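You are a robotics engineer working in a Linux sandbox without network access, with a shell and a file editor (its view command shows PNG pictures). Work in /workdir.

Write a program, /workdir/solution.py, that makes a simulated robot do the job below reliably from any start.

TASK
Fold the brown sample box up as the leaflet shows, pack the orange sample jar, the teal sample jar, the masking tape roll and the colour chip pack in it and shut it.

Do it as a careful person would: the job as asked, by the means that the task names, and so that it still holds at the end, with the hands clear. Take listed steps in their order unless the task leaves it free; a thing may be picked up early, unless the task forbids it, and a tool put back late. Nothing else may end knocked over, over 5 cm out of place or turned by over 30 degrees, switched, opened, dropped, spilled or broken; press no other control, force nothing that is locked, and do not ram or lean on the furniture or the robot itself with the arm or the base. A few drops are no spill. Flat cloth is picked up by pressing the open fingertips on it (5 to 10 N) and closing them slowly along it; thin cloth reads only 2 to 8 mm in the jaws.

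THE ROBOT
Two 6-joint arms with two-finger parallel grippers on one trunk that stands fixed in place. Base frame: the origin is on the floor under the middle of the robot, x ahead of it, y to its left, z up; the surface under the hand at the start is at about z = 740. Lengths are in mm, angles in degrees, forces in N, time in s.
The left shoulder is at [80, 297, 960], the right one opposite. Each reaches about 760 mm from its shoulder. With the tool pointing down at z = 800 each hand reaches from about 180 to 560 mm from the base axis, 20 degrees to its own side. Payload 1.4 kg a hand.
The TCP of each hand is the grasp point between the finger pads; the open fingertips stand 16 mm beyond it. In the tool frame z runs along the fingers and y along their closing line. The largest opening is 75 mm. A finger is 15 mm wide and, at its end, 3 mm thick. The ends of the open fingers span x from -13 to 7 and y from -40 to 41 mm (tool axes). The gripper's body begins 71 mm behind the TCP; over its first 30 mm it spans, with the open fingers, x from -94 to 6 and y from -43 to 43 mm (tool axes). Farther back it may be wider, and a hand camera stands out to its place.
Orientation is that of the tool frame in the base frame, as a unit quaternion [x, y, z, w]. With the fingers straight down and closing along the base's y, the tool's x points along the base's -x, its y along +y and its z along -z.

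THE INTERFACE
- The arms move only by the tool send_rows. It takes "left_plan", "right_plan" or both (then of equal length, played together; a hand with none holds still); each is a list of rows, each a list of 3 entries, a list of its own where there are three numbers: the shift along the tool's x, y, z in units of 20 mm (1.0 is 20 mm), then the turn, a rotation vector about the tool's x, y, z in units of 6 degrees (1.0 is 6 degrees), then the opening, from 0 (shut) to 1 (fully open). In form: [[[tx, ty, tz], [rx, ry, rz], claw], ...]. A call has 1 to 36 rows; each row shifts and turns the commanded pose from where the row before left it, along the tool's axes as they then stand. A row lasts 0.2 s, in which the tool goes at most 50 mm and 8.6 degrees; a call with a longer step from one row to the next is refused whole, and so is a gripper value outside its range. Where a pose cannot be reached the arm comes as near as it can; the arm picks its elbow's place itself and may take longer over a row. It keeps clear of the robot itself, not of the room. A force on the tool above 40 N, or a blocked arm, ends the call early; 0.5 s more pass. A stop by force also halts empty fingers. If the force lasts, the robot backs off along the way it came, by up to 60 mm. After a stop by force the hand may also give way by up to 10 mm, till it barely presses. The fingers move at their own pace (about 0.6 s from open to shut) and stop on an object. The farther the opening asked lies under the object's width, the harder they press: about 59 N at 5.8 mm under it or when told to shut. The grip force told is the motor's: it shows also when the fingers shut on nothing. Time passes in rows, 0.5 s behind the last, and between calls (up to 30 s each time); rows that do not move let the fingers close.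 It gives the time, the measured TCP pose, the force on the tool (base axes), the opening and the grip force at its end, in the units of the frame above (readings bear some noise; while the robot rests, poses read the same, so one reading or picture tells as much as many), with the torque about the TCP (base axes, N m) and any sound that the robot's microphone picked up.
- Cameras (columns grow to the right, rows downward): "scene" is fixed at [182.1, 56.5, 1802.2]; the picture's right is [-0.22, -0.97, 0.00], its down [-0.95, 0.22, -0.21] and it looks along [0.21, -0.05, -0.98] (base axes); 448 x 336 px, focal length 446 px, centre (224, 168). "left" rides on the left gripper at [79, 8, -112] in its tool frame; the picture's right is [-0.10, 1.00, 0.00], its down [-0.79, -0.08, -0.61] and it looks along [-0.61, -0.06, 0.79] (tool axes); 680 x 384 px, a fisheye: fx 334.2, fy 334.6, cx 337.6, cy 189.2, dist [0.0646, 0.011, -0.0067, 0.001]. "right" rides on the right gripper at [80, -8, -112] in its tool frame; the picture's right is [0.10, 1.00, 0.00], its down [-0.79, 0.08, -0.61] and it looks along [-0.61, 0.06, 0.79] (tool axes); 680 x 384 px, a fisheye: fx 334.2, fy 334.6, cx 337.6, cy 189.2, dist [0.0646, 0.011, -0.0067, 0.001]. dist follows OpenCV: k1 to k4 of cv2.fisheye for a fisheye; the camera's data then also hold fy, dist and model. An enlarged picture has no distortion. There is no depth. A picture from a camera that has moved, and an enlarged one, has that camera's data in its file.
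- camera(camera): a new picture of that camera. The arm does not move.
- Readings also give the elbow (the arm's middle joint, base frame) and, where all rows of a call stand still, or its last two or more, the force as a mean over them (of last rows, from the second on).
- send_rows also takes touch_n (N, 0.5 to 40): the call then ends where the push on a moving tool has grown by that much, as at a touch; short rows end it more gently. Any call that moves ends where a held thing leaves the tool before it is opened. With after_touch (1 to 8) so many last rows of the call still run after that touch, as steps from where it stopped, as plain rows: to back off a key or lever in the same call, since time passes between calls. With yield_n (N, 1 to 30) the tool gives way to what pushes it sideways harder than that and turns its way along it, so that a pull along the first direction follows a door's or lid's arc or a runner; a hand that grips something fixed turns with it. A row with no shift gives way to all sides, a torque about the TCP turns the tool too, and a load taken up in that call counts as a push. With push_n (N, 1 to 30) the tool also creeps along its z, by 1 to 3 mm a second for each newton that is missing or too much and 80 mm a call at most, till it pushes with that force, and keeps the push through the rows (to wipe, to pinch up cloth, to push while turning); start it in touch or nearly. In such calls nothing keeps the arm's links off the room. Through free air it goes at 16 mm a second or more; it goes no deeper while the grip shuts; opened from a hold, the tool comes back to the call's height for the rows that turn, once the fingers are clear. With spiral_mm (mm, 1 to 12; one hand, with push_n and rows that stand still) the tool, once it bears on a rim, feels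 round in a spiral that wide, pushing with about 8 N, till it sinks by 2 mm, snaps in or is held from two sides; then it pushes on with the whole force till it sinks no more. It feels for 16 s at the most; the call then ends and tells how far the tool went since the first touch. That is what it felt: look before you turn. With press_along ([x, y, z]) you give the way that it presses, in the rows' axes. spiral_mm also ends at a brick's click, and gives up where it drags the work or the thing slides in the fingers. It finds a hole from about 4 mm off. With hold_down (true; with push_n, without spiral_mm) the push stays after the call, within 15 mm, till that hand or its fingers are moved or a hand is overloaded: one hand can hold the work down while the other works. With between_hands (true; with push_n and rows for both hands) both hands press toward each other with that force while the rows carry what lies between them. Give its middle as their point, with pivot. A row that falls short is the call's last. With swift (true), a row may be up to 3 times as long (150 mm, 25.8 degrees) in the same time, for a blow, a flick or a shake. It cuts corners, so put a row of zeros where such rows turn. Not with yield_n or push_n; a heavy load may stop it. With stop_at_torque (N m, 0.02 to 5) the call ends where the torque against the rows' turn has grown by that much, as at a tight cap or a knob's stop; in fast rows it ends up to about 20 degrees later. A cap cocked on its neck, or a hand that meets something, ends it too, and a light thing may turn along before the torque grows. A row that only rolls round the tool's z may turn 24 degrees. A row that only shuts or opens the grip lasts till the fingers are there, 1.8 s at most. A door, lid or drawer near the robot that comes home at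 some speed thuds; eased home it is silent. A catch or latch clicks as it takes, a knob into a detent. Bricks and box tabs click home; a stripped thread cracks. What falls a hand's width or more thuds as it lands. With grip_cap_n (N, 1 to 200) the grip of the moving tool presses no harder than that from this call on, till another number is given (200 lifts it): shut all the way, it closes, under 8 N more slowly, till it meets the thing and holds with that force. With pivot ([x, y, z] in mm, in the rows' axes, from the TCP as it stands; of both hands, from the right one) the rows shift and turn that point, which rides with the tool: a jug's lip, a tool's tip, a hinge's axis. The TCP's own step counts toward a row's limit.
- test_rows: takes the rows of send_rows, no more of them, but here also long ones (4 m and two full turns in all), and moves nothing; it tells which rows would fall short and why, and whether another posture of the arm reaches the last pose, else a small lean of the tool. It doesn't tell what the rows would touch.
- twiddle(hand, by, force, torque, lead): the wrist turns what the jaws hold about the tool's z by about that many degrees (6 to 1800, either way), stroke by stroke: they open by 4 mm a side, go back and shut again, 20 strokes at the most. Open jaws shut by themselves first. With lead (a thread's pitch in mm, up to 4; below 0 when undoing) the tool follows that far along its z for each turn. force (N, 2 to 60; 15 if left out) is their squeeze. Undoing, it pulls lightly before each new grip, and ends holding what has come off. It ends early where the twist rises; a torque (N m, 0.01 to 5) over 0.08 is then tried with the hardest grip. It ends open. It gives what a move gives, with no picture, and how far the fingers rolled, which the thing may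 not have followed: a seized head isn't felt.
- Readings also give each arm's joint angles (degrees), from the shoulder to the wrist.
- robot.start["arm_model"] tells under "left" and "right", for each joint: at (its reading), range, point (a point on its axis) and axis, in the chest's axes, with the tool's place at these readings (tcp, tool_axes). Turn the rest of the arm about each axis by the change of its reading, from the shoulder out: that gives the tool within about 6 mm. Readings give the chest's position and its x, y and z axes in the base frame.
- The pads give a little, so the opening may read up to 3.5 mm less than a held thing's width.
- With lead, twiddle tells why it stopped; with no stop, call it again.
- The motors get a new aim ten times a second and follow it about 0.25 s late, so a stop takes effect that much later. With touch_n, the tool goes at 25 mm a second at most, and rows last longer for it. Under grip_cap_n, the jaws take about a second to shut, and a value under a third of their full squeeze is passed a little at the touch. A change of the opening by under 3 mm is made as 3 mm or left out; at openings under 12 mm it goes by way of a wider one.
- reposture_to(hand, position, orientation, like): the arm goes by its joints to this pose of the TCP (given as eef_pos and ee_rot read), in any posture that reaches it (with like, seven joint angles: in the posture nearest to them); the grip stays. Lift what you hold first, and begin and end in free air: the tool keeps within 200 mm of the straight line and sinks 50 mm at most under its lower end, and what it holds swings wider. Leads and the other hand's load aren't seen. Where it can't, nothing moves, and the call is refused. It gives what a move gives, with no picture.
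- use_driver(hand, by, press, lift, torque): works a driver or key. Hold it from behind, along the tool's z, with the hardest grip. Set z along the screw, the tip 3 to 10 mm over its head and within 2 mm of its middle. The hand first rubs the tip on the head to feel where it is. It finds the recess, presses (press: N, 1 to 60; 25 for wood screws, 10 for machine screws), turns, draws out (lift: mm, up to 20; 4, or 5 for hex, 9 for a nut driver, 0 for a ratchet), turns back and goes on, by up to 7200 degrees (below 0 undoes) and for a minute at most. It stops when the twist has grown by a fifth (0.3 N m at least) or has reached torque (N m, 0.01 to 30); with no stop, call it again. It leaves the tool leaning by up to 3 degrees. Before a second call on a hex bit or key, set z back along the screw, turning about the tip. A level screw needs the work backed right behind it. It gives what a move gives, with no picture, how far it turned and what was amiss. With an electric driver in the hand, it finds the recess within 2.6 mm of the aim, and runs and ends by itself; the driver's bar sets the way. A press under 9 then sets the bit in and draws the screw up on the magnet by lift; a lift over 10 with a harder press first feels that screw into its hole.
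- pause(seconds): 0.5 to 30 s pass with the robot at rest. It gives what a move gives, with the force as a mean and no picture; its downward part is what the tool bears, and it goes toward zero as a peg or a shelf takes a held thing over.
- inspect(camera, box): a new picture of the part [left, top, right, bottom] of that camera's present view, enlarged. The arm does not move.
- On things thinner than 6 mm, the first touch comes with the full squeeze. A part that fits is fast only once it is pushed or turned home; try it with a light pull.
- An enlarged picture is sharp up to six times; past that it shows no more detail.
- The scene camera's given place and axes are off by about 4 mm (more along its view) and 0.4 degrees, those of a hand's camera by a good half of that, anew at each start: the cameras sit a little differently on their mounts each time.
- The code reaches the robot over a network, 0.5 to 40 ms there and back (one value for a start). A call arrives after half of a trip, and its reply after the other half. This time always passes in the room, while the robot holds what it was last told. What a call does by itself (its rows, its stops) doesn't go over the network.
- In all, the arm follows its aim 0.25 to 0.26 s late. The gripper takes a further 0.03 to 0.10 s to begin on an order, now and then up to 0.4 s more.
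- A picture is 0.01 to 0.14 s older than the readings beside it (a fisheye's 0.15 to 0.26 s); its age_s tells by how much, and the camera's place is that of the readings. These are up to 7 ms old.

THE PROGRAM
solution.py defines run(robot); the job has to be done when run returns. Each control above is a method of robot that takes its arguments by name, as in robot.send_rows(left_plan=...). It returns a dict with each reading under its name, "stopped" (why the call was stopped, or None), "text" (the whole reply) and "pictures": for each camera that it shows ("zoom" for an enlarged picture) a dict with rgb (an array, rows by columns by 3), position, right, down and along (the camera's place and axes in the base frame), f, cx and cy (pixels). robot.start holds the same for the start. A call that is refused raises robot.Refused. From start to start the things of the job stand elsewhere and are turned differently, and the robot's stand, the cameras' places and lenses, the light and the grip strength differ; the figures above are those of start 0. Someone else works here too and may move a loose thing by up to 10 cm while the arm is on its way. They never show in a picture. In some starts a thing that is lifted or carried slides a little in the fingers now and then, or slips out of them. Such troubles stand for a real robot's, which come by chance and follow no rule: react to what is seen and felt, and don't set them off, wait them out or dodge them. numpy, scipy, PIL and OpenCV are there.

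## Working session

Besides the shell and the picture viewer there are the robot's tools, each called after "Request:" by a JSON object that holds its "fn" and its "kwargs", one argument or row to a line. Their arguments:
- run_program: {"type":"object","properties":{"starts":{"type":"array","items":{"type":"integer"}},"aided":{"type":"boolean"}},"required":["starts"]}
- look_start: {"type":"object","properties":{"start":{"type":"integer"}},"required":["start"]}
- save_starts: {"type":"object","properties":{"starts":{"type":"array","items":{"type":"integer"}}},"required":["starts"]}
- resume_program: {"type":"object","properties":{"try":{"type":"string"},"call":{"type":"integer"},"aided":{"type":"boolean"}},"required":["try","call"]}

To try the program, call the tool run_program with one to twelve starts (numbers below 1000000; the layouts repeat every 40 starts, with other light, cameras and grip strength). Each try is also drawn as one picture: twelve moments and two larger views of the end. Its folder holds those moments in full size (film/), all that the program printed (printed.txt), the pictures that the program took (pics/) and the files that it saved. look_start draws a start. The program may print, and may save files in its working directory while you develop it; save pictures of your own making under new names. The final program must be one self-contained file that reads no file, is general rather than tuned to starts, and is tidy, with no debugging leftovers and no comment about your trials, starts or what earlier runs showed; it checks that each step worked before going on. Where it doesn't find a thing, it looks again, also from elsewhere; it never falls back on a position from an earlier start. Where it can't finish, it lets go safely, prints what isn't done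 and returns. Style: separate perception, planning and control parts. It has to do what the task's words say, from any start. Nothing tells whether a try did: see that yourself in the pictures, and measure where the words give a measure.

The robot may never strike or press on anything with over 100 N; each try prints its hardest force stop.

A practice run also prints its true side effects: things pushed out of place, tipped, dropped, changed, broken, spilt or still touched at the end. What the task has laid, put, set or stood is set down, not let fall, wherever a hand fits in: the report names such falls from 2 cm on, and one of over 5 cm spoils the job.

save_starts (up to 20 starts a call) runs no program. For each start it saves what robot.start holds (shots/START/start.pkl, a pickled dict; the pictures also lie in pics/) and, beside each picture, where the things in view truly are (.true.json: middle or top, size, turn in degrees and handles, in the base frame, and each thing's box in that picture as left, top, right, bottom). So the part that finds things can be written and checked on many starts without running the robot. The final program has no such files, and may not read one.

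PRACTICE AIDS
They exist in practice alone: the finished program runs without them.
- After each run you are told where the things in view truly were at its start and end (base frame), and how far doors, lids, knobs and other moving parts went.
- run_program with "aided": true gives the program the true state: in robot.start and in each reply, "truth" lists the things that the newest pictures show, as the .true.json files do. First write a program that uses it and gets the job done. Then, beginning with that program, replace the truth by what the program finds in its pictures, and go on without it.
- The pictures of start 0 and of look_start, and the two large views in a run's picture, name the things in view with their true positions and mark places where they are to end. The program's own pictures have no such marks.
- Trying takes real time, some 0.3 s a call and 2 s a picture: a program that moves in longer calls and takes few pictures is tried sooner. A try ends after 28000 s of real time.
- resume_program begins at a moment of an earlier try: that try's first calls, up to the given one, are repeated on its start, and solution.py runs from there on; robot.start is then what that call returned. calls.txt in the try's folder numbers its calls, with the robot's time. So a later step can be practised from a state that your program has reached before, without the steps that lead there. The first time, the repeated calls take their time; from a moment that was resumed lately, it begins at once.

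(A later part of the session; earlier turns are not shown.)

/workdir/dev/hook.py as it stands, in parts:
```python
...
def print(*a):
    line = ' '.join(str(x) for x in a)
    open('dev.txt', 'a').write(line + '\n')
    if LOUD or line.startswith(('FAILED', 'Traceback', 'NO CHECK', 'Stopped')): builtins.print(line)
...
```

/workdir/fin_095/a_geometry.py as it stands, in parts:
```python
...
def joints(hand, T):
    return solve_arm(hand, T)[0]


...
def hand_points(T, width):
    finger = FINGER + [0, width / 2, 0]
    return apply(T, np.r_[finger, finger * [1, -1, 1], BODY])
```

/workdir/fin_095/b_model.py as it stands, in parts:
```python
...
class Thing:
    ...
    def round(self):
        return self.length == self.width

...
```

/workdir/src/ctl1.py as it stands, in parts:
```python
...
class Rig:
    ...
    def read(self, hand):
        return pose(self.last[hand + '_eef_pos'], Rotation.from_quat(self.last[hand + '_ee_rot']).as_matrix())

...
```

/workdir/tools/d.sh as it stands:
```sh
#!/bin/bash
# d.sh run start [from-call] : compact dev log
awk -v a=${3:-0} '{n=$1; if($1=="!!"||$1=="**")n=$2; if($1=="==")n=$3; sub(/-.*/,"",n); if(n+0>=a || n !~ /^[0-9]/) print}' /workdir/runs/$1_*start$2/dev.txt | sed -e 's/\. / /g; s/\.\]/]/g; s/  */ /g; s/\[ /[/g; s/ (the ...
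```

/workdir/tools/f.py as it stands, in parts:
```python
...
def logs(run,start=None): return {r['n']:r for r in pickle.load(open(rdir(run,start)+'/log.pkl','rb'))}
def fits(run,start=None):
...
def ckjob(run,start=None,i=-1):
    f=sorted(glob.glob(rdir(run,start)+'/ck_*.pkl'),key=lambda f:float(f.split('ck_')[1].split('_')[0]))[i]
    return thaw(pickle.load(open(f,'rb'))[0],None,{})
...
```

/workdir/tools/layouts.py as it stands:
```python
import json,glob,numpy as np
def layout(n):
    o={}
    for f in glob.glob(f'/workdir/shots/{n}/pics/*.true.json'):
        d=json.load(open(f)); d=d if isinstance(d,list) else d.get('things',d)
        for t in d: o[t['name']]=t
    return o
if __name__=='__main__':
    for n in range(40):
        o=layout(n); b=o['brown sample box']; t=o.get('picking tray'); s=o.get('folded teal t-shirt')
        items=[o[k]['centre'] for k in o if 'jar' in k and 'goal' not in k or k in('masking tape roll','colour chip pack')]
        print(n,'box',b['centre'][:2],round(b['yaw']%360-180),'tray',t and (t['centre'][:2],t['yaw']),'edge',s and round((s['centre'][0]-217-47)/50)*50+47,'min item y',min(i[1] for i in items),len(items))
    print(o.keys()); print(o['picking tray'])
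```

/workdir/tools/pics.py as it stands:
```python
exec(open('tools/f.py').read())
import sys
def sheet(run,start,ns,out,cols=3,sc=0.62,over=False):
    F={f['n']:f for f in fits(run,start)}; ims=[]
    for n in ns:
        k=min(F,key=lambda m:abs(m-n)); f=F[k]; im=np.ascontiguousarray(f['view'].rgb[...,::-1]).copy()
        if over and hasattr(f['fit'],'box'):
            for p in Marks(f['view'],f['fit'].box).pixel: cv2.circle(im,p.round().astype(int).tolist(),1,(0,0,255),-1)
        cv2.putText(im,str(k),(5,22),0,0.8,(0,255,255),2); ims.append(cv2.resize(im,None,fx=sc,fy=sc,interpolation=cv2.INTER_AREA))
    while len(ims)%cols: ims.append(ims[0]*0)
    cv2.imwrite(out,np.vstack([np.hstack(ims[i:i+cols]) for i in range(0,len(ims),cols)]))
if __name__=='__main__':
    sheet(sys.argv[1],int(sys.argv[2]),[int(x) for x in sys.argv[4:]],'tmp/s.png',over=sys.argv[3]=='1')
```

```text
truly, at the start (base frame, mm): brown sample box middle [437.0, -205.0, 741.0], turned -173.0 degrees; orange sample jar middle [360.0, 138.0, 759.0], turned -68.0 degrees; brown sample box inside top [437.0, -207.0, 743.0], turned -173.0 degrees; teal sample jar middle [388.0, 67.0, 759.0], turned -68.0 degrees; masking tape roll middle [444.0, 169.0, 753.0], turned -158.0 degrees; colour chip pack middle [472.0, 99.0, 753.0], turned -68.0 degrees; brown sample box right front ear middle [306.0, -108.0, 741.0], turned to -0.0 degrees (shut 90.0, open 0.0); brown sample box right side middle [320.0, -220.0, 741.0], turned to 0.0 degrees (shut 90.0, open 0.0); brown sample box front wall middle [423.0, -93.0, 741.0], turned to -0.0 degrees (shut 90.0, open 0.0); brown sample box wall top middle [419.0, -63.0, 741.0], turned to -0.0 degrees (shut 90.0, open 0.0); folded teal t-shirt middle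 [464.0, 378.0, 792.0], turned -90.0 degrees; brown sample box inner wall middle [416.0, -34.0, 741.0], turned to -0.0 degrees (shut 90.0, open 0.0); folded teal t-shirt middle [477.0, 377.0, 771.0], turned -89.0 degrees; folded teal t-shirt middle [468.0, 380.0, 750.0], turned -91.0 degrees; brown sample box right back ear middle [334.0, -331.0, 741.0], turned to 0.0 degrees (shut 90.0, open 0.0); brown sample box back wall middle [451.0, -317.0, 741.0], turned to -0.0 degrees (shut 90.0, open 0.0)
truly, at the end (base frame, mm): brown sample box middle [426.0, -168.0, 741.0], turned 177.0 degrees; orange sample jar middle [436.0, -212.0, 758.0], turned -70.0 degrees; brown sample box inside top [426.0, -170.0, 743.0], turned 177.0 degrees; teal sample jar middle [374.0, -213.0, 758.0], turned -151.0 degrees; masking tape roll middle [472.0, -146.0, 752.0], turned 119.0 degrees; colour chip pack middle [391.0, -143.0, 752.0], turned -91.0 degrees; folded teal t-shirt middle [464.0, 378.0, 792.0], turned -90.0 degrees; folded teal t-shirt middle [477.0, 377.0, 771.0], turned -89.0 degrees; mini roller sleeve middle [317.0, -721.0, 770.0], turned 180.0 degrees; folded teal t-shirt middle [468.0, 380.0, 750.0], turned -91.0 degrees; sanding block middle [407.0, -675.0, 758.0], turned -90.0 degrees; stencil brush middle [317.0, -779.0, 781.0], turned 180.0 degrees; brown sample box right back ear middle [360.0, -248.0, 768.0], turned to 89.5 degrees (shut 90.0, open 0.0); brown sample box back wall middle [421.0, -256.0, 768.0], turned to 87.7 degrees (shut 90.0, open 0.0); pink tape roll middle [317.0, -846.0, 749.0], turned 180.0 degrees; picking tray middle [417.0, 119.0, 747.0], turned -68.0 degrees
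truly, parts that move: brown sample box right front ear turns from 90 (shut) to 0 (open) degrees: -0 at the start, -31.7 to 144.4 on the way, 89.6 at the end; brown sample box right side turns from 90 (shut) to 0 (open) degrees: 0 at the start, 0 to 149.3 on the way, 90.2 at the end; brown sample box front wall turns from 90 (shut) to 0 (open) degrees: -0 at the start, -0.2 to 90.7 on the way, 89.5 at the end; brown sample box wall top turns from 90 (shut) to 0 (open) degrees: -0 at the start, -0.5 to 89.9 on the way, 86.8 at the end; brown sample box inner wall turns from 90 (shut) to 0 (open) degrees: -0 at the start, -0 to 120.8 on the way, 92.4 at the end; brown sample box right back ear turns from 90 (shut) to 0 (open) degrees: 0 at the start, -32.2 to 143.8 on the way, 89.5 at the end; brown sample box back wall turns from 90 (shut) to 0 (open) degrees: -0 at the start, -0.9 to 90.5 on the way, 87.7 at the end; brown sample box right lid wing turns from 90 (shut) to 0 (open) degrees: 0 at the start, 0 to 152 on the way, 89.9 at the end

start 68: the program ran to its end; ended at 2367 s after 1129 calls; force stops 2, the hardest at 43 N; side effects: none; picture: runs/095_start68/film.png
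truly, at the start (base frame, mm): brown sample box middle [359.0, -108.0, 741.0], turned -175.0 degrees; orange sample jar middle [381.0, 236.0, 759.0], turned -103.0 degrees; brown sample box inside top [359.0, -110.0, 743.0], turned -175.0 degrees; teal sample jar middle [364.0, 162.0, 759.0], turned -103.0 degrees; masking tape roll middle [468.0, 214.0, 753.0], turned 167.0 degrees; colour chip pack middle [452.0, 140.0, 753.0], turned -103.0 degrees; brown sample box right side middle [241.0, -118.0, 741.0], turned to -0.0 degrees (shut 90.0, open 0.0); brown sample box right front ear middle [232.0, -6.0, 741.0], turned to -0.0 degrees (shut 90.0, open 0.0); brown sample box front wall middle [349.0, 5.0, 741.0], turned to -0.0 degrees (shut 90.0, open 0.0); brown sample box inner wall middle [344.0, 64.0, 741.0], turned to 0.0 degrees (shut 90.0, open 0.0); picking tray middle [419.0, 188.0, 747.0], turned -103.0 degrees; brown sample box wall top middle [347.0, 35.0, 741.0], turned to 0.0 degrees (shut 90.0, open 0.0); brown sample box right back ear middle [250.0, -230.0, 741.0], turned to 0.0 degrees (shut 90.0, open 0.0); brown sample box back wall middle [368.0, -221.0, 741.0], turned to -0.0 degrees (shut 90.0, open 0.0); folded teal t-shirt middle [364.0, 428.0, 792.0], turned -90.0 degrees; brown sample box left side middle [476.0, -98.0, 741.0], turned to 0.0 degrees (shut 90.0, open 0.0)
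truly, at the end (base frame, mm): brown sample box middle [364.0, -103.0, 741.0], turned 170.0 degrees; orange sample jar middle [367.0, -152.0, 758.0], turned 169.0 degrees; brown sample box inside top [364.0, -104.0, 743.0], turned 170.0 degrees; teal sample jar middle [308.0, -139.0, 758.0], turned -71.0 degrees; masking tape roll middle [405.0, -85.0, 752.0], turned 0.0 degrees; colour chip pack middle [332.0, -77.0, 752.0], turned -159.0 degrees; folded teal t-shirt middle [364.0, 428.0, 792.0], turned -90.0 degrees; folded teal t-shirt middle [377.0, 427.0, 771.0], turned -89.0 degrees; folded teal t-shirt middle [368.0, 430.0, 750.0], turned -91.0 degrees; sanding block middle [307.0, -625.0, 758.0], turned -90.0 degrees; mini roller sleeve middle [217.0, -671.0, 770.0], turned -180.0 degrees; stencil brush middle [217.0, -729.0, 781.0], turned -180.0 degrees; pink tape roll middle [217.0, -796.0, 749.0], turned -180.0 degrees; picking tray middle [419.0, 188.0, 747.0], turned -103.0 degrees; brown sample box right back ear middle [289.0, -174.0, 768.0], turned to 89.5 degrees (shut 90.0, open 0.0); brown sample box back wall middle [350.0, -189.0, 768.0], turned to 87.8 degrees (shut 90.0, open 0.0)
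truly, parts that move: brown sample box right side turns from 90 (shut) to 0 (open) degrees: -0 at the start, -0 to 140.7 on the way, 89.7 at the end; brown sample box right front ear turns from 90 (shut) to 0 (open) degrees: -0 at the start, -12.6 to 147.1 on the way, 89.6 at the end; brown sample box front wall turns from 90 (shut) to 0 (open) degrees: -0 at the start, -0.1 to 97.1 on the way, 89.5 at the end; brown sample box inner wall turns from 90 (shut) to 0 (open) degrees: 0 at the start, 0 to 108.7 on the way, 86.9 at the end; brown sample box wall top turns from 90 (shut) to 0 (open) degrees: 0 at the start, -0.4 to 94 on the way, 92.3 at the end; brown sample box right back ear turns from 90 (shut) to 0 (open) degrees: 0 at the start, -12.6 to 143.1 on the way, 89.5 at the end; brown sample box back wall turns from 90 (shut) to 0 (open) degrees: -0 at the start, -0.9 to 90.5 on the way, 87.8 at the end; brown sample box left side turns from 90 (shut) to 0 (open) degrees: 0 at the start, 0 to 147.9 on the way, 89.7 at the end

start 69: the program ran to its end; ended at 1896 s after 854 calls; force stops 0; side effects: none; picture: runs/095_start69/film.png
truly, at the start (base frame, mm): brown sample box middle [472.0, -229.0, 741.0], turned -165.0 degrees; orange sample jar middle [457.0, 135.0, 759.0], turned -102.0 degrees; brown sample box inside top [472.0, -231.0, 743.0], turned -165.0 degrees; teal sample jar middle [441.0, 61.0, 759.0], turned -102.0 degrees; masking tape roll middle [544.0, 114.0, 753.0], turned 168.0 degrees; colour chip pack middle [528.0, 40.0, 753.0], turned -102.0 degrees; brown sample box right front ear middle [329.0, -151.0, 741.0], turned to -0.0 degrees (shut 90.0, open 0.0); brown sample box wall top middle [435.0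, -91.0, 741.0], turned to 0.0 degrees (shut 90.0, open 0.0); brown sample box front wall middle [443.0, -120.0, 741.0], turned to -0.0 degrees (shut 90.0, open 0.0); brown sample box inner wall middle [427.0, -62.0, 741.0], turned to 0.0 degrees (shut 90.0, open 0.0); brown sample box right side middle [358.0, -260.0, 741.0], turned to -0.0 degrees (shut 90.0, open 0.0); folded teal t-shirt middle [514.0, 328.0, 792.0], turned -90.0 degrees; brown sample box right back ear middle [387.0, -368.0, 741.0], turned to 0.0 degrees (shut 90.0, open 0.0); brown sample box left front ear middle [557.0, -90.0, 741.0], turned to -0.0 degrees (shut 90.0, open 0.0); folded teal t-shirt middle [527.0, 327.0, 771.0], turned -89.0 degrees; folded teal t-shirt middle [518.0, 330.0, 750.0], turned -91.0 degrees
truly, at the end (base frame, mm): brown sample box middle [440.0, -190.0, 741.0], turned 176.0 degrees; orange sample jar middle [448.0, -233.0, 758.0], turned 173.0 degrees; teal sample jar middle [391.0, -230.0, 758.0], turned -29.0 degrees; masking tape roll middle [485.0, -172.0, 752.0], turned 163.0 degrees; colour chip pack middle [407.0, -168.0, 752.0], turned 27.0 degrees; folded teal t-shirt middle [514.0, 328.0, 792.0], turned -90.0 degrees; mini roller sleeve middle [367.0, -771.0, 770.0], turned 180.0 degrees; brown sample box right back ear middle [372.0, -268.0, 768.0], turned to 89.5 degrees (shut 90.0, open 0.0); folded teal t-shirt middle [527.0, 327.0, 771.0], turned -89.0 degrees; folded teal t-shirt middle [518.0, 330.0, 750.0], turned -91.0 degrees; sanding block middle [457.0, -725.0, 758.0], turned -90.0 degrees; brown sample box back wall middle [433.0, -277.0, 768.0], turned to 87.7 degrees (shut 90.0, open 0.0); stencil brush middle [367.0, -829.0, 781.0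], turned 180.0 degrees; brown sample box right lid wing middle [352.0, -188.0, 770.0], turned to 88.1 degrees (shut 90.0, open 0.0); brown sample box right side middle [349.0, -183.0, 768.0], turned to 89.7 degrees (shut 90.0, open 0.0); brown sample box lid middle [440.0, -197.0, 791.0], turned to 94.6 degrees (shut 90.0, open 0.0)
truly, parts that move: brown sample box right front ear turns from 90 (shut) to 0 (open) degrees: -0 at the start, -26.4 to 146.7 on the way, 89.6 at the end; brown sample box wall top turns from 90 (shut) to 0 (open) degrees: 0 at the start, -0.3 to 90.4 on the way, 87.3 at the end; brown sample box front wall turns from 90 (shut) to 0 (open) degrees: -0 at the start, -0.1 to 90.7 on the way, 89.5 at the end; brown sample box inner wall turns from 90 (shut) to 0 (open) degrees: 0 at the start, 0 to 121.4 on the way, 92 at the end; brown sample box right side turns from 90 (shut) to 0 (open) degrees: -0 at the start, -0 to 145.7 on the way, 89.7 at the end; brown sample box right back ear turns from 90 (shut) to 0 (open) degrees: 0 at the start, -26.3 to 146.2 on the way, 89.5 at the end; brown sample box left front ear turns from 90 (shut) to 0 (open) degrees: -0 at the start, -27.8 to 145.1 on the way, 89.6 at the end; brown sample box back wall turns from 90 (shut) to 0 (open) degrees: -0 at the start, -0.3 to 90.5 on the way, 87.7 at the end

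start 71: the program ran to its end; ended at 1769 s after 839 calls; force stops 0; side effects: none; picture: runs/095_start71/film.png
truly, at the start (base frame, mm): brown sample box middle [369.0, -204.0, 741.0], turned -164.0 degrees; orange sample jar middle [367.0, 147.0, 759.0], turned -88.0 degrees; brown sample box inside top [369.0, -206.0, 743.0], turned -164.0 degrees; teal sample jar middle [370.0, 71.0, 759.0], turned -88.0 degrees; masking tape roll middle [457.0, 149.0, 753.0], turned -178.0 degrees; colour chip pack middle [460.0, 73.0, 753.0], turned -88.0 degrees; folded teal t-shirt middle [414.0, 378.0, 792.0], turned -90.0 degrees; brown sample box front wall middle [337.0, -95.0, 741.0], turned to -0.0 degrees (shut 90.0, open 0.0); brown sample box wall top middle [329.0, -67.0, 741.0], turned to 0.0 degrees (shut 90.0, open 0.0); brown sample box right front ear middle [224.0, -129.0, 741.0], turned to -0.0 degrees (shut 90.0, open 0.0); brown sample box inner wall middle [321.0, -38.0, 741.0], turned to 0.0 degrees (shut 90.0, open 0.0); folded teal t-shirt middle [427.0, 377.0, 771.0], turned -89.0 degrees; brown sample box right side middle [255.0, -237.0, 741.0], turned to -0.0 degrees (shut 90.0, open 0.0); folded teal t-shirt middle [418.0, 380.0, 750.0], turned -91.0 degrees; brown sample box left front ear middle [451.0, -63.0, 741.0], turned to -0.0 degrees (shut 90.0, open 0.0); brown sample box left side middle [482.0, -171.0, 741.0], turned to 0.0 degrees (shut 90.0, open 0.0)
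truly, at the end (base frame, mm): brown sample box middle [422.0, -172.0, 741.0], turned 172.0 degrees; orange sample jar middle [420.0, -226.0, 758.0], turned 164.0 degrees; brown sample box inside top [422.0, -174.0, 743.0], turned 172.0 degrees; teal sample jar middle [365.0, -208.0, 758.0], turned 145.0 degrees; masking tape roll middle [462.0, -154.0, 752.0], turned 37.0 degrees; colour chip pack middle [386.0, -140.0, 752.0], turned -98.0 degrees; folded teal t-shirt middle [414.0, 378.0, 792.0], turned -90.0 degrees; folded teal t-shirt middle [427.0, 377.0, 771.0], turned -89.0 degrees; folded teal t-shirt middle [418.0, 380.0, 750.0], turned -91.0 degrees; mini roller sleeve middle [267.0, -721.0, 770.0], turned 180.0 degrees; sanding block middle [357.0, -675.0, 758.0], turned -90.0 degrees; stencil brush middle [267.0, -779.0, 781.0], turned 180.0 degrees; brown sample box back wall middle [410.0, -259.0, 768.0], turned to 87.7 degrees (shut 90.0, open 0.0); pink tape roll middle [267.0, -846.0, 749.0], turned 180.0 degrees; brown sample box right lid wing middle [335.0, -165.0, 770.0], turned to 90.0 degrees (shut 90.0, open 0.0); brown sample box lid middle [421.0, -179.0, 791.0], turned to 94.6 degrees (shut 90.0, open 0.0)
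truly, parts that move: brown sample box front wall turns from 90 (shut) to 0 (open) degrees: -0 at the start, -0.2 to 90.6 on the way, 89.5 at the end; brown sample box wall top turns from 90 (shut) to 0 (open) degrees: 0 at the start, -0.4 to 92.7 on the way, 90.9 at the end; brown sample box right front ear turns from 90 (shut) to 0 (open) degrees: -0 at the start, -33.9 to 146.7 on the way, 89.6 at the end; brown sample box inner wall turns from 90 (shut) to 0 (open) degrees: 0 at the start, 0 to 110.7 on the way, 88.3 at the end; brown sample box right side turns from 90 (shut) to 0 (open) degrees: -0 at the start, -0 to 149.8 on the way, 91.3 at the end; brown sample box left front ear turns from 90 (shut) to 0 (open) degrees: -0 at the start, -27.8 to 145.1 on the way, 89.6 at the end; brown sample box left side turns from 90 (shut) to 0 (open) degrees: 0 at the start, 0 to 148.2 on the way, 89.7 at the end; brown sample box right back ear turns from 90 (shut) to 0 (open) degrees: 0 at the start, -34.3 to 150.4 on the way, 89.5 at the end

start 72: the program ran to its end; ended at 1862 s after 882 calls; force stops 1, the hardest at 40 N; side effects: none; picture: runs/095_start72/film.png
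truly, at the start (base frame, mm): brown sample box middle [399.0, -224.0, 741.0], turned -174.0 degrees; orange sample jar middle [375.0, 114.0, 759.0], turned -76.0 degrees; brown sample box inside top [399.0, -226.0, 743.0], turned -174.0 degrees; teal sample jar middle [394.0, 40.0, 759.0], turned -76.0 degrees; masking tape roll middle [463.0, 134.0, 753.0], turned -166.0 degrees; colour chip pack middle [482.0, 61.0, 753.0], turned -76.0 degrees; brown sample box right front ear middle [270.0, -124.0, 741.0], turned to -0.0 degrees (shut 90.0, open 0.0); brown sample box right side middle [282.0, -236.0, 741.0], turned to -0.0 degrees (shut 90.0, open 0.0); folded teal t-shirt middle [414.0, 328.0, 792.0], turned -90.0 degrees; brown sample box front wall middle [388.0, -111.0, 741.0], turned to -0.0 degrees (shut 90.0, open 0.0); brown sample box wall top middle [385.0, -82.0, 741.0], turned to 0.0 degrees (shut 90.0, open 0.0); folded teal t-shirt middle [427.0, 327.0, 771.0], turned -89.0 degrees; brown sample box inner wall middle [382.0, -52.0, 741.0], turned to 0.0 degrees (shut 90.0, open 0.0); folded teal t-shirt middle [418.0, 330.0, 750.0], turned -91.0 degrees; brown sample box right back ear middle [293.0, -348.0, 741.0], turned to 0.0 degrees (shut 90.0, open 0.0); brown sample box back wall middle [411.0, -337.0, 741.0], turned to -0.0 degrees (shut 90.0, open 0.0)
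truly, at the end (base frame, mm): brown sample box middle [442.0, -173.0, 741.0], turned 169.0 degrees; orange sample jar middle [446.0, -222.0, 758.0], turned 170.0 degrees; brown sample box inside top [441.0, -175.0, 743.0], turned 169.0 degrees; teal sample jar middle [389.0, -198.0, 758.0], turned -154.0 degrees; masking tape roll middle [483.0, -154.0, 752.0], turned 164.0 degrees; colour chip pack middle [408.0, -142.0, 752.0], turned -160.0 degrees; folded teal t-shirt middle [414.0, 328.0, 792.0], turned -90.0 degrees; folded teal t-shirt middle [427.0, 327.0, 771.0], turned -89.0 degrees; folded teal t-shirt middle [418.0, 330.0, 750.0], turned -91.0 degrees; sanding block middle [357.0, -725.0, 758.0], turned -90.0 degrees; mini roller sleeve middle [267.0, -771.0, 770.0], turned 180.0 degrees; stencil brush middle [267.0, -829.0, 781.0], turned 180.0 degrees; brown sample box back wall middle [425.0, -260.0, 768.0], turned to 87.7 degrees (shut 90.0, open 0.0); brown sample box left back ear middle [487.0, -267.0, 768.0], turned to 89.5 degrees (shut 90.0, open 0.0); brown sample box right lid wing middle [355.0, -162.0, 770.0], turned to 90.7 degrees (shut 90.0, open 0.0); brown sample box lid middle [440.0, -180.0, 791.0], turned to 94.6 degrees (shut 90.0, open 0.0)
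truly, parts that move: brown sample box right front ear turns from 90 (shut) to 0 (open) degrees: -0 at the start, -28 to 147.3 on the way, 89.6 at the end; brown sample box right side turns from 90 (shut) to 0 (open) degrees: -0 at the start, -0 to 146.9 on the way, 90.7 at the end; brown sample box front wall turns from 90 (shut) to 0 (open) degrees: -0 at the start, -0.3 to 90.6 on the way, 89.5 at the end; brown sample box wall top turns from 90 (shut) to 0 (open) degrees: 0 at the start, -0.5 to 92.8 on the way, 90.5 at the end; brown sample box inner wall turns from 90 (shut) to 0 (open) degrees: 0 at the start, 0 to 111 on the way, 88.9 at the end; brown sample box right back ear turns from 90 (shut) to 0 (open) degrees: 0 at the start, -27.9 to 150.3 on the way, 89.5 at the end; brown sample box back wall turns from 90 (shut) to 0 (open) degrees: -0 at the start, -1.4 to 90.5 on the way, 87.7 at the end; brown sample box right lid wing turns from 90 (shut) to 0 (open) degrees: 0 at the start, 0 to 153.2 on the way, 90.7 at the end

start 74: the program ran to its end; ended at 1847 s after 883 calls; force stops 2, the hardest at 52 N; side effects: none; picture: runs/095_start74/film.png
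truly, at the start (base frame, mm): brown sample box middle [512.0, -189.0, 741.0], turned 173.0 degrees; orange sample jar middle [494.0, 158.0, 759.0], turned -81.0 degrees; brown sample box inside top [512.0, -191.0, 743.0], turned 173.0 degrees; teal sample jar middle [506.0, 83.0, 759.0], turned -81.0 degrees; masking tape roll middle [584.0, 169.0, 753.0], turned -171.0 degrees; colour chip pack middle [595.0, 94.0, 753.0], turned -81.0 degrees; brown sample box right side middle [395.0, -174.0, 741.0], turned to 0.0 degrees (shut 90.0, open 0.0); brown sample box right front ear middle [410.0, -62.0, 741.0], turned to -0.0 degrees (shut 90.0, open 0.0); brown sample box right back ear middle [381.0, -285.0, 741.0], turned to 0.0 degrees (shut 90.0, open 0.0); folded teal t-shirt middle [514.0, 378.0, 792.0], turned -90.0 degrees; folded teal t-shirt middle [527.0, 377.0, 771.0], turned -89.0 degrees; brown sample box front wall middle [527.0, -77.0, 741.0], turned to -0.0 degrees (shut 90.0, open 0.0); folded teal t-shirt middle [518.0, 380.0, 750.0], turned -91.0 degrees; brown sample box back wall middle [498.0, -301.0, 741.0], turned to -0.0 degrees (shut 90.0, open 0.0); brown sample box wall top middle [531.0, -47.0, 741.0], turned to -0.0 degrees (shut 90.0, open 0.0); brown sample box right lid wing middle [376.0, -398.0, 741.0], turned to 0.0 degrees (shut 90.0, open 0.0)
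truly, at the end (base frame, mm): brown sample box middle [398.0, -78.0, 741.0], turned -179.0 degrees; orange sample jar middle [407.0, -126.0, 758.0], turned -161.0 degrees; brown sample box inside top [398.0, -79.0, 743.0], turned -179.0 degrees; teal sample jar middle [353.0, -124.0, 758.0], turned 178.0 degrees; masking tape roll middle [437.0, -51.0, 752.0], turned 169.0 degrees; colour chip pack middle [363.0, -50.0, 752.0], turned -50.0 degrees; folded teal t-shirt middle [514.0, 378.0, 792.0], turned -90.0 degrees; mini roller sleeve middle [367.0, -721.0, 770.0], turned 180.0 degrees; folded teal t-shirt middle [527.0, 377.0, 771.0], turned -89.0 degrees; folded teal t-shirt middle [518.0, 380.0, 750.0], turned -91.0 degrees; sanding block middle [457.0, -675.0, 758.0], turned -90.0 degrees; stencil brush middle [367.0, -779.0, 781.0], turned 180.0 degrees; pink tape roll middle [367.0, -846.0, 749.0], turned 180.0 degrees; brown sample box back wall middle [399.0, -165.0, 768.0], turned to 87.7 degrees (shut 90.0, open 0.0)
truly, parts that move: brown sample box right side turns from 90 (shut) to 0 (open) degrees: 0 at the start, 0 to 147.6 on the way, 91.4 at the end; brown sample box right front ear turns from 90 (shut) to 0 (open) degrees: -0 at the start, -30.8 to 145.3 on the way, 89.6 at the end; brown sample box right back ear turns from 90 (shut) to 0 (open) degrees: 0 at the start, -30.8 to 147.8 on the way, 89.5 at the end; brown sample box front wall turns from 90 (shut) to 0 (open) degrees: -0 at the start, -0.1 to 90.5 on the way, 89.5 at the end; brown sample box back wall turns from 90 (shut) to 0 (open) degrees: -0 at the start, -0.8 to 90.5 on the way, 87.7 at the end; brown sample box wall top turns from 90 (shut) to 0 (open) degrees: -0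 at the start, -0.4 to 90.2 on the way, 87.1 at the end; brown sample box right lid wing turns from 90 (shut) to 0 (open) degrees: 0 at the start, 0 to 153.2 on the way, 89.8 at the end; brown sample box lid turns from 90 (shut) to 0 (open) degrees: 0 at the start, -0.3 to 94.6 on the way, 94.6 at the end

start 75: the program ran to its end; ended at 1714 s after 798 calls; force stops 0; side effects: none; picture: runs/095_start75/film.png
truly, at the start (base frame, mm): brown sample box middle [460.0, -199.0, 741.0], turned 180.0 degrees; orange sample jar middle [371.0, 126.0, 759.0], turned -82.0 degrees; brown sample box inside top [460.0, -200.0, 743.0], turned 180.0 degrees; teal sample jar middle [381.0, 51.0, 759.0], turned -82.0 degrees; masking tape roll middle [460.0, 137.0, 753.0], turned -172.0 degrees; colour chip pack middle [470.0, 61.0, 753.0], turned -82.0 degrees; brown sample box right front ear middle [343.0, -85.0, 741.0], turned to -0.0 degrees (shut 90.0, open 0.0); brown sample box right side middle [342.0, -198.0, 741.0], turned to 0.0 degrees (shut 90.0, open 0.0); folded teal t-shirt middle [464.0, 378.0, 792.0], turned -90.0 degrees; brown sample box front wall middle [461.0, -85.0, 741.0], turned to -0.0 degrees (shut 90.0, open 0.0); folded teal t-shirt middle [477.0, 377.0, 771.0], turned -89.0 degrees; brown sample box wall top middle [461.0, -55.0, 741.0], turned to -0.0 degrees (shut 90.0, open 0.0); folded teal t-shirt middle [468.0, 380.0, 750.0], turned -91.0 degrees; brown sample box inner wall middle [461.0, -26.0, 741.0], turned to -0.0 degrees (shut 90.0, open 0.0); brown sample box right back ear middle [341.0, -310.0, 741.0], turned to 0.0 degrees (shut 90.0, open 0.0); brown sample box back wall middle [459.0, -312.0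, 741.0], turned to -0.0 degrees (shut 90.0, open 0.0)
truly, at the end (base frame, mm): brown sample box middle [425.0, -176.0, 741.0], turned 174.0 degrees; orange sample jar middle [426.0, -221.0, 758.0], turned -165.0 degrees; brown sample box inside top [425.0, -178.0, 743.0], turned 174.0 degrees; teal sample jar middle [371.0, -218.0, 758.0], turned -47.0 degrees; masking tape roll middle [462.0, -157.0, 752.0], turned 142.0 degrees; colour chip pack middle [393.0, -151.0, 752.0], turned 26.0 degrees; folded teal t-shirt middle [464.0, 378.0, 792.0], turned -90.0 degrees; folded teal t-shirt middle [477.0, 377.0, 771.0], turned -89.0 degrees; mini roller sleeve middle [317.0, -721.0, 770.0], turned 180.0 degrees; folded teal t-shirt middle [468.0, 380.0, 750.0], turned -91.0 degrees; sanding block middle [407.0, -675.0, 758.0], turned -90.0 degrees; stencil brush middle [317.0, -779.0, 781.0], turned 180.0 degrees; brown sample box right back ear middle [355.0, -253.0, 768.0], turned to 89.5 degrees (shut 90.0, open 0.0); brown sample box back wall middle [416.0, -263.0, 768.0], turned to 87.7 degrees (shut 90.0, open 0.0); pink tape roll middle [317.0, -846.0, 749.0], turned 180.0 degrees; brown sample box right lid wing middle [338.0, -172.0, 770.0], turned to 89.9 degrees (shut 90.0, open 0.0)
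truly, parts that move: brown sample box right front ear turns from 90 (shut) to 0 (open) degrees: -0 at the start, -54.9 to 143.5 on the way, 89.6 at the end; brown sample box right side turns from 90 (shut) to 0 (open) degrees: 0 at the start, 0 to 153.8 on the way, 90.3 at the end; brown sample box front wall turns from 90 (shut) to 0 (open) degrees: -0 at the start, -0.3 to 90.5 on the way, 89.5 at the end; brown sample box wall top turns from 90 (shut) to 0 (open) degrees: -0 at the start, -0.5 to 90.8 on the way, 88 at the end; brown sample box inner wall turns from 90 (shut) to 0 (open) degrees: -0 at the start, -0 to 120 on the way, 91.2 at the end; brown sample box right back ear turns from 90 (shut) to 0 (open) degrees: 0 at the start, -54.8 to 148.3 on the way, 89.5 at the end; brown sample box back wall turns from 90 (shut) to 0 (open) degrees: -0 at the start, -0.5 to 90.5 on the way, 87.7 at the end; brown sample box lid turns from 90 (shut) to 0 (open) degrees: 0 at the start, -0.7 to 94.6 on the way, 94.6 at the end

start 76: the program ran to its end; ended at 2005 s after 962 calls; force stops 2, the hardest at 40 N; side effects: none; picture: runs/095_start76/film.png
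truly, at the start (base frame, mm): brown sample box middle [465.0, -118.0, 741.0], turned -174.0 degrees; orange sample jar middle [449.0, 220.0, 759.0], turned -91.0 degrees; brown sample box inside top [465.0, -120.0, 743.0], turned -174.0 degrees; teal sample jar middle [448.0, 144.0, 759.0], turned -91.0 degrees; masking tape roll middle [539.0, 217.0, 753.0], turned 179.0 degrees; colour chip pack middle [538.0, 141.0, 753.0], turned -91.0 degrees; brown sample box right front ear middle [335.0, -19.0, 741.0], turned to -0.0 degrees (shut 90.0, open 0.0); brown sample box right side middle [348.0, -131.0, 741.0], turned to 0.0 degrees (shut 90.0, open 0.0); brown sample box inner wall middle [446.0, 54.0, 741.0], turned to -0.0 degrees (shut 90.0, open 0.0); brown sample box front wall middle [452.0, -5.0, 741.0], turned to -0.0 degrees (shut 90.0, open 0.0); picking tray middle [496.0, 182.0, 747.0], turned -91.0 degrees; brown sample box wall top middle [449.0, 24.0, 741.0], turned to -0.0 degrees (shut 90.0, open 0.0); brown sample box right back ear middle [361.0, -243.0, 741.0], turned to 0.0 degrees (shut 90.0, open 0.0); brown sample box back wall middle [478.0, -230.0, 741.0], turned to -0.0 degrees (shut 90.0, open 0.0); folded teal t-shirt middle [514.0, 428.0, 792.0], turned -90.0 degrees; brown sample box left front ear middle [570.0, 7.0, 741.0], turned to -0.0 degrees (shut 90.0, open 0.0)
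truly, at the end (base frame, mm): brown sample box middle [442.0, -99.0, 741.0], turned -172.0 degrees; orange sample jar middle [460.0, -144.0, 758.0], turned 177.0 degrees; teal sample jar middle [402.0, -150.0, 758.0], turned -43.0 degrees; masking tape roll middle [477.0, -67.0, 752.0], turned 168.0 degrees; colour chip pack middle [398.0, -81.0, 752.0], turned -62.0 degrees; mini roller sleeve middle [367.0, -671.0, 770.0], turned 180.0 degrees; folded teal t-shirt middle [514.0, 428.0, 792.0], turned -90.0 degrees; folded teal t-shirt middle [527.0, 427.0, 771.0], turned -89.0 degrees; stencil brush middle [367.0, -729.0, 781.0], turned 180.0 degrees; folded teal t-shirt middle [518.0, 430.0, 750.0], turned -91.0 degrees; sanding block middle [457.0, -625.0, 758.0], turned -90.0 degrees; pink tape roll middle [367.0, -796.0, 749.0], turned 180.0 degrees; picking tray middle [496.0, 182.0, 747.0], turned -91.0 degrees; brown sample box right back ear middle [392.0, -190.0, 768.0], turned to 89.5 degrees (shut 90.0, open 0.0)
truly, parts that move: brown sample box right front ear turns from 90 (shut) to 0 (open) degrees: -0 at the start, -29.3 to 141.6 on the way, 89.6 at the end; brown sample box right side turns from 90 (shut) to 0 (open) degrees: 0 at the start, 0 to 148.2 on the way, 90.1 at the end; brown sample box inner wall turns from 90 (shut) to 0 (open) degrees: -0 at the start, -0 to 124.3 on the way, 93.3 at the end; brown sample box front wall turns from 90 (shut) to 0 (open) degrees: -0 at the start, -0.2 to 90.7 on the way, 89.5 at the end; brown sample box wall top turns from 90 (shut) to 0 (open) degrees: -0 at the start, -1.3 to 88.9 on the way, 86 at the end; brown sample box right back ear turns from 90 (shut) to 0 (open) degrees: 0 at the start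, -29.5 to 147.8 on the way, 89.5 at the end; brown sample box back wall turns from 90 (shut) to 0 (open) degrees: -0 at the start, -0.7 to 90.5 on the way, 87.8 at the end; brown sample box left front ear turns from 90 (shut) to 0 (open) degrees: -0 at the start, -27.8 to 146 on the way, 89.6 at the end

start 79: the program ran to its end; ended at 2112 s after 964 calls; force stops 1, the hardest at 40 N; side effects: none; picture: runs/095_start79/film.png
truly, at the start (base frame, mm): brown sample box middle [379.0, -160.0, 741.0], turned -177.0 degrees; orange sample jar middle [423.0, 235.0, 759.0], turned -104.0 degrees; brown sample box inside top [379.0, -161.0, 743.0], turned -177.0 degrees; teal sample jar middle [405.0, 161.0, 759.0], turned -104.0 degrees; masking tape roll middle [510.0, 211.0, 753.0], turned 166.0 degrees; colour chip pack middle [491.0, 137.0, 753.0], turned -104.0 degrees; brown sample box right front ear middle [255.0, -53.0, 741.0], turned to -0.0 degrees (shut 90.0, open 0.0); brown sample box front wall middle [373.0, -47.0, 741.0], turned to -0.0 degrees (shut 90.0, open 0.0); brown sample box wall top middle [372.0, -17.0, 741.0], turned to -0.0 degrees (shut 90.0, open 0.0); brown sample box inner wall middle [371.0, 13.0, 741.0], turned to -0.0 degrees (shut 90.0, open 0.0); brown sample box right side middle [260.0, -165.0, 741.0], turned to -0.0 degrees (shut 90.0, open 0.0); folded teal t-shirt middle [464.0, 428.0, 792.0], turned -90.0 degrees; folded teal t-shirt middle [477.0, 427.0, 771.0], turned -89.0 degrees; brown sample box left front ear middle [491.0, -42.0, 741.0], turned to -0.0 degrees (shut 90.0, open 0.0); brown sample box right back ear middle [266.0, -278.0, 741.0], turned to 0.0 degrees (shut 90.0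, open 0.0); folded teal t-shirt middle [468.0, 430.0, 750.0], turned -91.0 degrees
truly, at the end (base frame, mm): brown sample box middle [357.0, -88.0, 741.0], turned 177.0 degrees; orange sample jar middle [364.0, -128.0, 758.0], turned -126.0 degrees; brown sample box inside top [357.0, -89.0, 743.0], turned 177.0 degrees; teal sample jar middle [306.0, -124.0, 758.0], turned -67.0 degrees; masking tape roll middle [399.0, -58.0, 752.0], turned -117.0 degrees; colour chip pack middle [320.0, -61.0, 752.0], turned -152.0 degrees; mini roller sleeve middle [317.0, -671.0, 770.0], turned 180.0 degrees; folded teal t-shirt middle [464.0, 428.0, 792.0], turned -90.0 degrees; stencil brush middle [317.0, -729.0, 781.0], turned 180.0 degrees; sanding block middle [407.0, -625.0, 758.0], turned -90.0 degrees; folded teal t-shirt middle [477.0, 427.0, 771.0], turned -89.0 degrees; folded teal t-shirt middle [468.0, 430.0, 750.0], turned -91.0 degrees; pink tape roll middle [317.0, -796.0, 749.0], turned 180.0 degrees; picking tray middle [461.0, 186.0, 747.0], turned -104.0 degrees; brown sample box right back ear middle [290.0, -168.0, 768.0], turned to 89.5 degrees (shut 90.0, open 0.0); brown sample box back wall middle [352.0, -175.0, 768.0], turned to 87.7 degrees (shut 90.0, open 0.0)
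truly, parts that move: brown sample box right front ear turns from 90 (shut) to 0 (open) degrees: -0 at the start, -20.8 to 145.5 on the way, 89.6 at the end; brown sample box front wall turns from 90 (shut) to 0 (open) degrees: -0 at the start, -0.2 to 91.1 on the way, 89.5 at the end; brown sample box wall top turns from 90 (shut) to 0 (open) degrees: -0 at the start, -0.4 to 97.1 on the way, 92.4 at the end; brown sample box inner wall turns from 90 (shut) to 0 (open) degrees: -0 at the start, -0 to 106.7 on the way, 86.8 at the end; brown sample box right side turns from 90 (shut) to 0 (open) degrees: -0 at the start, -0 to 143.7 on the way, 89.7 at the end; brown sample box left front ear turns from 90 (shut) to 0 (open) degrees: -0 at the start, -27.8 to 145.8 on the way, 89.6 at the end; brown sample box right back ear turns from 90 (shut) to 0 (open) degrees: 0 at the start, -20.7 to 147.5 on the way, 89.5 at the end; brown sample box back wall turns from 90 (shut) to 0 (open) degrees: -0 at the start, -0.9 to 90.5 on the way, 87.7 at the end
```

```bash
cd /workdir; W=140 tools/d.sh 095 65 0 | grep -v heldleft | sed -n '/next fold_wings/,/next fold_flap/p' | tail -n +2| head -50; W=140 tools/d.sh 095 65 0 | sed -n '/next shut/,$p' | grep -v "heldleft\|^ flap\|see .* lid [0-9/]* flap [0-9/?]*$" | head -30
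```

```text
422-434 crease far wing (24, 6.5) room 15 cost 0 al 0.96/99 [-2.5 -2.2 0.8 0.3] 
437 see 0.96 [411 -283 -15] err [20 2 1] fw 23/23
437-455 stand far wing 149 room 13 cost 0 al 0.97/103 [-3 -0.2 0.6 0.5] 
458 see 0.95 [413 -291 -15] err [19 3 0] fw 89/89
== CK 459 t 983 next fold_wings real 990
459-469 carry [470 -140 -20] room 25 cost 5 al 0.97/196 [-1.2 2.1 0.6 0.4] 
472 see 0.96 [466 -137 -20] err [15 5 1] near 91/90 far 88/90
472-485 crease near wing (24, 6.5) room 8 cost 0 al 0.89/103 [0.2 1.5 -0.8 0.3] 
488 see 0.98 [470 -135 -20] err [19 7 1] nw 21/22
488-501 carry [470 -140 -15] room 29 cost 0 al 0.96/131 [-4.5 2.9 -0.5 -0.2] 
504 see 0.98 [463 -138 -15] err [15 6 1] near 92/91 far 89/90
504-522 stand near wing 149 room 11 cost 7 al 0.96/116 [2.4 -1.5 -1 0 ] 
525 see 0.95 [454 -137 -15] err [18 7 1] nw 69/71
525-539 overfold near wing 149 room 16 cost 6 al 0.97/113 [-0.3 -3.5 -0.9 -0.2] 
542 see 0.95 [454 -138 -15] err [18 6 0] nw 86/88
== CK 543 t 1173 next fold_wings real 1191
== CK 544 t 1174 next fold_flap real 1191
== CK 730 t 1540 next shut real 1634
730-740 carry [450 -190 -20] room 30 cost 0 al 0.96/129 [-3.1 2.8 -0.3 -0.1] 
743 see 0.93 [450 -188 -20] err [19 4 0] near 90/91 far 92/90
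744-753 backstop room 48 cost 0 al 0.95/204 [-7.2 3 -4.5 0.3] 
 !! 761 row 2 (right): force at 41 N
753-765 lower_lid room 19 cost 0 al 0.83/120 [0.1 -1.4 -1 -0.1] STOPPED
778 see+ 0.89 [472 -192 -14] err [19 0 -0] back 50/43 lid 9/18 flap 62/58
779-788 backstop room 52 cost 0 al 0.91/193 [-6.7 9.5 -3.5 0.6] 
 !! 797 row 2 (right): force at 42 N
788-801 lower_lid room 20 cost 0 al 0.77/108 [-0 3.4 1.4 -0.1] STOPPED
812-821 backstop room 53 cost 0 al 0.93/192 [-3.8 3.7 -3.5 -0.1] 
 !! 830 row 2 (right): force at 45 N
821-834 lower_lid room 17 cost 0 al 0.83/109 [2.1 -2 1.7 -0.9] STOPPED
848 see+ 0.80 [508 -180 -6] err [20 2 0] back 43/43 lid 20/19 flap 58/58?
848-859 carry [460 -190 -15] room 31 cost 0 al 0.93/126 [-3.9 4.5 1.7 0.2] 
862 see 0.85 [459 -190 -15] err [19 4 1] near 88/90 far 93/90
863-872 backstop room 51 cost 0 al 0.95/191 [-5.2 6.2 -3.1 0.6] 
 !! 880 row 2 (right): force at 42 N
872-884 lower_lid room 21 cost 0 al 0.95/107 [-0.1 1.7 0.8 -0.1] STOPPED
895-904 backstop room 54 cost 0 al 0.92/193 [-2.7 5.3 -3 0.2] 
 !! 913 row 2 (right): force at 43 N
904-917 lower_lid room 15 cost 0 al 0.91/109 [0.8 -1.7 1 -0.3] STOPPED
927 RAISED the lid would not stay shut
931 see 0.89 [486 -186 -10] err [21 5 1] front 90/90 inner 181/179? back 45/44 lid 16/19 flap 54/58 far 88/90 fw 88/88 ffe 90/90? fbe 86/89 
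932-941 backstop room 54 cost 0 al 0.92/190 [-7.7 6.1 -3.6 0.4] 
 !! 950 row 2 (right): force at 43 N
941-954 lower_lid room 15 cost 0 al 0.89/107 [0.4 1.7 0.9 -0.4] STOPPED
964-974 carry [460 -190 -15] room 34 cost 0 al 0.94/131 [-1 1.6 -1 -0.6] 
977 see 0.89 [458 -192 -16] err [18 6 1] near 88/89 far 92/90
978-987 backstop room 51 cost 0 al 0.93/193 [-5.7 3.4 -3.2 0.6] 
```

```bash
cd /workdir && cat > tmp/c65.py <<'E'
exec(open('/workdir/tools/f.py').read())
L=logs('095','start65'); F=fits('095','start65')
B=[g for g in F if g['kind']=='align' and g['n']<760][-1]['fit'].box.B
for n in range(754,766):
    r=L[n]; x=r['arms']['right']
    if x['force'] is None: continue
    print(n,r['control'][:6],'tcp',x['at'][:3,3].round(),'goal',x['goal'][:3,3].round(),'F',x['force'],'q',joints('right',x['read']).round(),'aimq',joints('right',x['aim']).round())
print(L[761]['text'])
job=ckjob('095','start65'); print(job.arms['right'].calibration.offset)
f=[f for f in F if f['n']<=779][-1]; print({k:round(v) for k,v in f['truth'][1].items()})
P=hand_points(L[759]['arms']['right']['at'],75); print(P[:,2].min(), P[P[:,2].argmin()])
E
python3 tmp/c65.py; python3 tools/pics.py 095 65 0 743 747 756 775 778 791
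```

```text
754 send_r tcp [ 312. -467.  870.] goal [ 314. -467.  871.] F [0.6, -0.8, 1.9] q [-59.  36. 103.  69.  32. -40.] aimq [-51.   1.  92.  80.  76. -50.]
755 pause tcp [ 312. -467.  870.] goal [ 314. -467.  871.] F [0.2, 0.0, 2.6] q [-59.  36. 103.  69.  32. -40.] aimq [-59.  38. 103.  69.  31. -40.]
757 send_r tcp [ 311. -468.  870.] goal [ 314. -468.  872.] F [0.4, 2.3, 0.9] q [-59.  36. 103.  69.  32. -40.] aimq [-59.  38. 103.  69.  31. -40.]
758 send_r tcp [ 364. -419.  854.] goal [ 361. -418.  832.] F [0.2, 0.5, 1.5] q [-49.  34. 114.  43.  24. -19.] aimq [-59.  37. 103.  69.  31. -40.]
759 send_r tcp [ 421. -266.  826.] goal [ 422. -256.  813.] F [-6.9, -10.5, 9.2] q [-13.  25. 122.  17.  53.  17.] aimq [-47.  35. 115.  40.  28. -19.]
760 send_r tcp [ 426. -262.  827.] goal [ 422. -256.  813.] F [-9.8, -17.7, 20.9] q [-12.  24. 122.  16.  55.  19.] aimq [-10.  26. 123.  16.  58.  18.]
761 send_r tcp [ 427. -263.  828.] goal [ 422. -256.  813.] F [-1.9, -2.0, 3.3] q [-12.  24. 122.  16.  55.  19.] aimq [ -7.  28. 124.  13.  62.  19.]
762 send_r tcp [ 427. -263.  828.] goal [ 427. -263.  828.] F [-1.3, -1.5, 1.2] q [-12.  24. 122.  16.  55.  19.] aimq [-12.  24. 122.  16.  55.  19.]
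763 send_r tcp [ 427. -263.  828.] goal [ 427. -263.  828.] F [-1.7, -2.4, 1.9] q [-12.  24. 122.  16.  55.  19.] aimq [-12.  24. 122.  16.  55.  19.]
764 send_r tcp [ 427. -263.  828.] goal [ 427. -263.  828.] F [-1.6, -2.3, 1.4] q [-12.  24. 122.  16.  55.  19.] aimq [-12.  24. 122.  16.  55.  19.]
765 send_r tcp [ 413. -282.  886.] goal [ 410. -283.  889.] F [-0.6, 0.6, -2.8] q [-15.  15. 118.  31.  55.  15.] aimq [-12.  24. 122.  16.  55.  19.]
t: 1594.6
left_eef_pos: [477.2, -73.2, 785.8]
left_ee_rot: [0.091, 0.892, -0.432, 0.099]
left_ft_force: [-1.1, 3.3, 3.5]
left_torque: [0.05, -0.07, 0.0]
left_width: 59.4
left_finger_force: 0.2
left_joint angles: [29.0, 60.0, 0.0, 76.2, 6.2, 50.1, 31.5]
left_elbow: [278.2, 180.0, 1092.2]
right_eef_pos: [409.7, -264.5, 825.3]
right_ee_rot: [0.208, 0.919, 0.308, 0.128]
right_ft_force: [-1.9, -2.0, 3.3]
right_torque: [0.11, -0.02, -0.01]
right_width: 74.9
right_finger_force: 0.1
right_joint angles: [-12.1, 24.2, 0.0, 122.3, 15.9, 54.7, 19.0]
right_elbow: [184.9, -327.2, 1200.9]
right joints allow a turn about the tool's z of: [100.0, -140.0]
chest position: [-0.4, 0.1, 960.1]
chest axes: [[1.0, 0.0001, 0.0001], [-0.0001, 1.0, 0.0], [-0.0001, 0.0, 1.0]]
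stops so far: 1, the hardest at 41 N
stopped in row 2 (right hand): the force on the tool passed its limit at 41 N (the readings are from after the stop); the commanded pose is now the measured one
[ 1.3 -0.3 -0.3 -4.2  1.7  1.6]
{'near front ear': 90, 'near': 91, 'front': 90, 'inner': 179, 'near back ear': 88, 'far front ear': 90, 'back': 43, 'lid': 18, 'near wing': 86, 'far back ear': 87, 'far': 90, 'far wing': 88, 'flap': 58, 'TOP': 90}
791.6947193963823 [ 406.2 -290.1  791.7]
```

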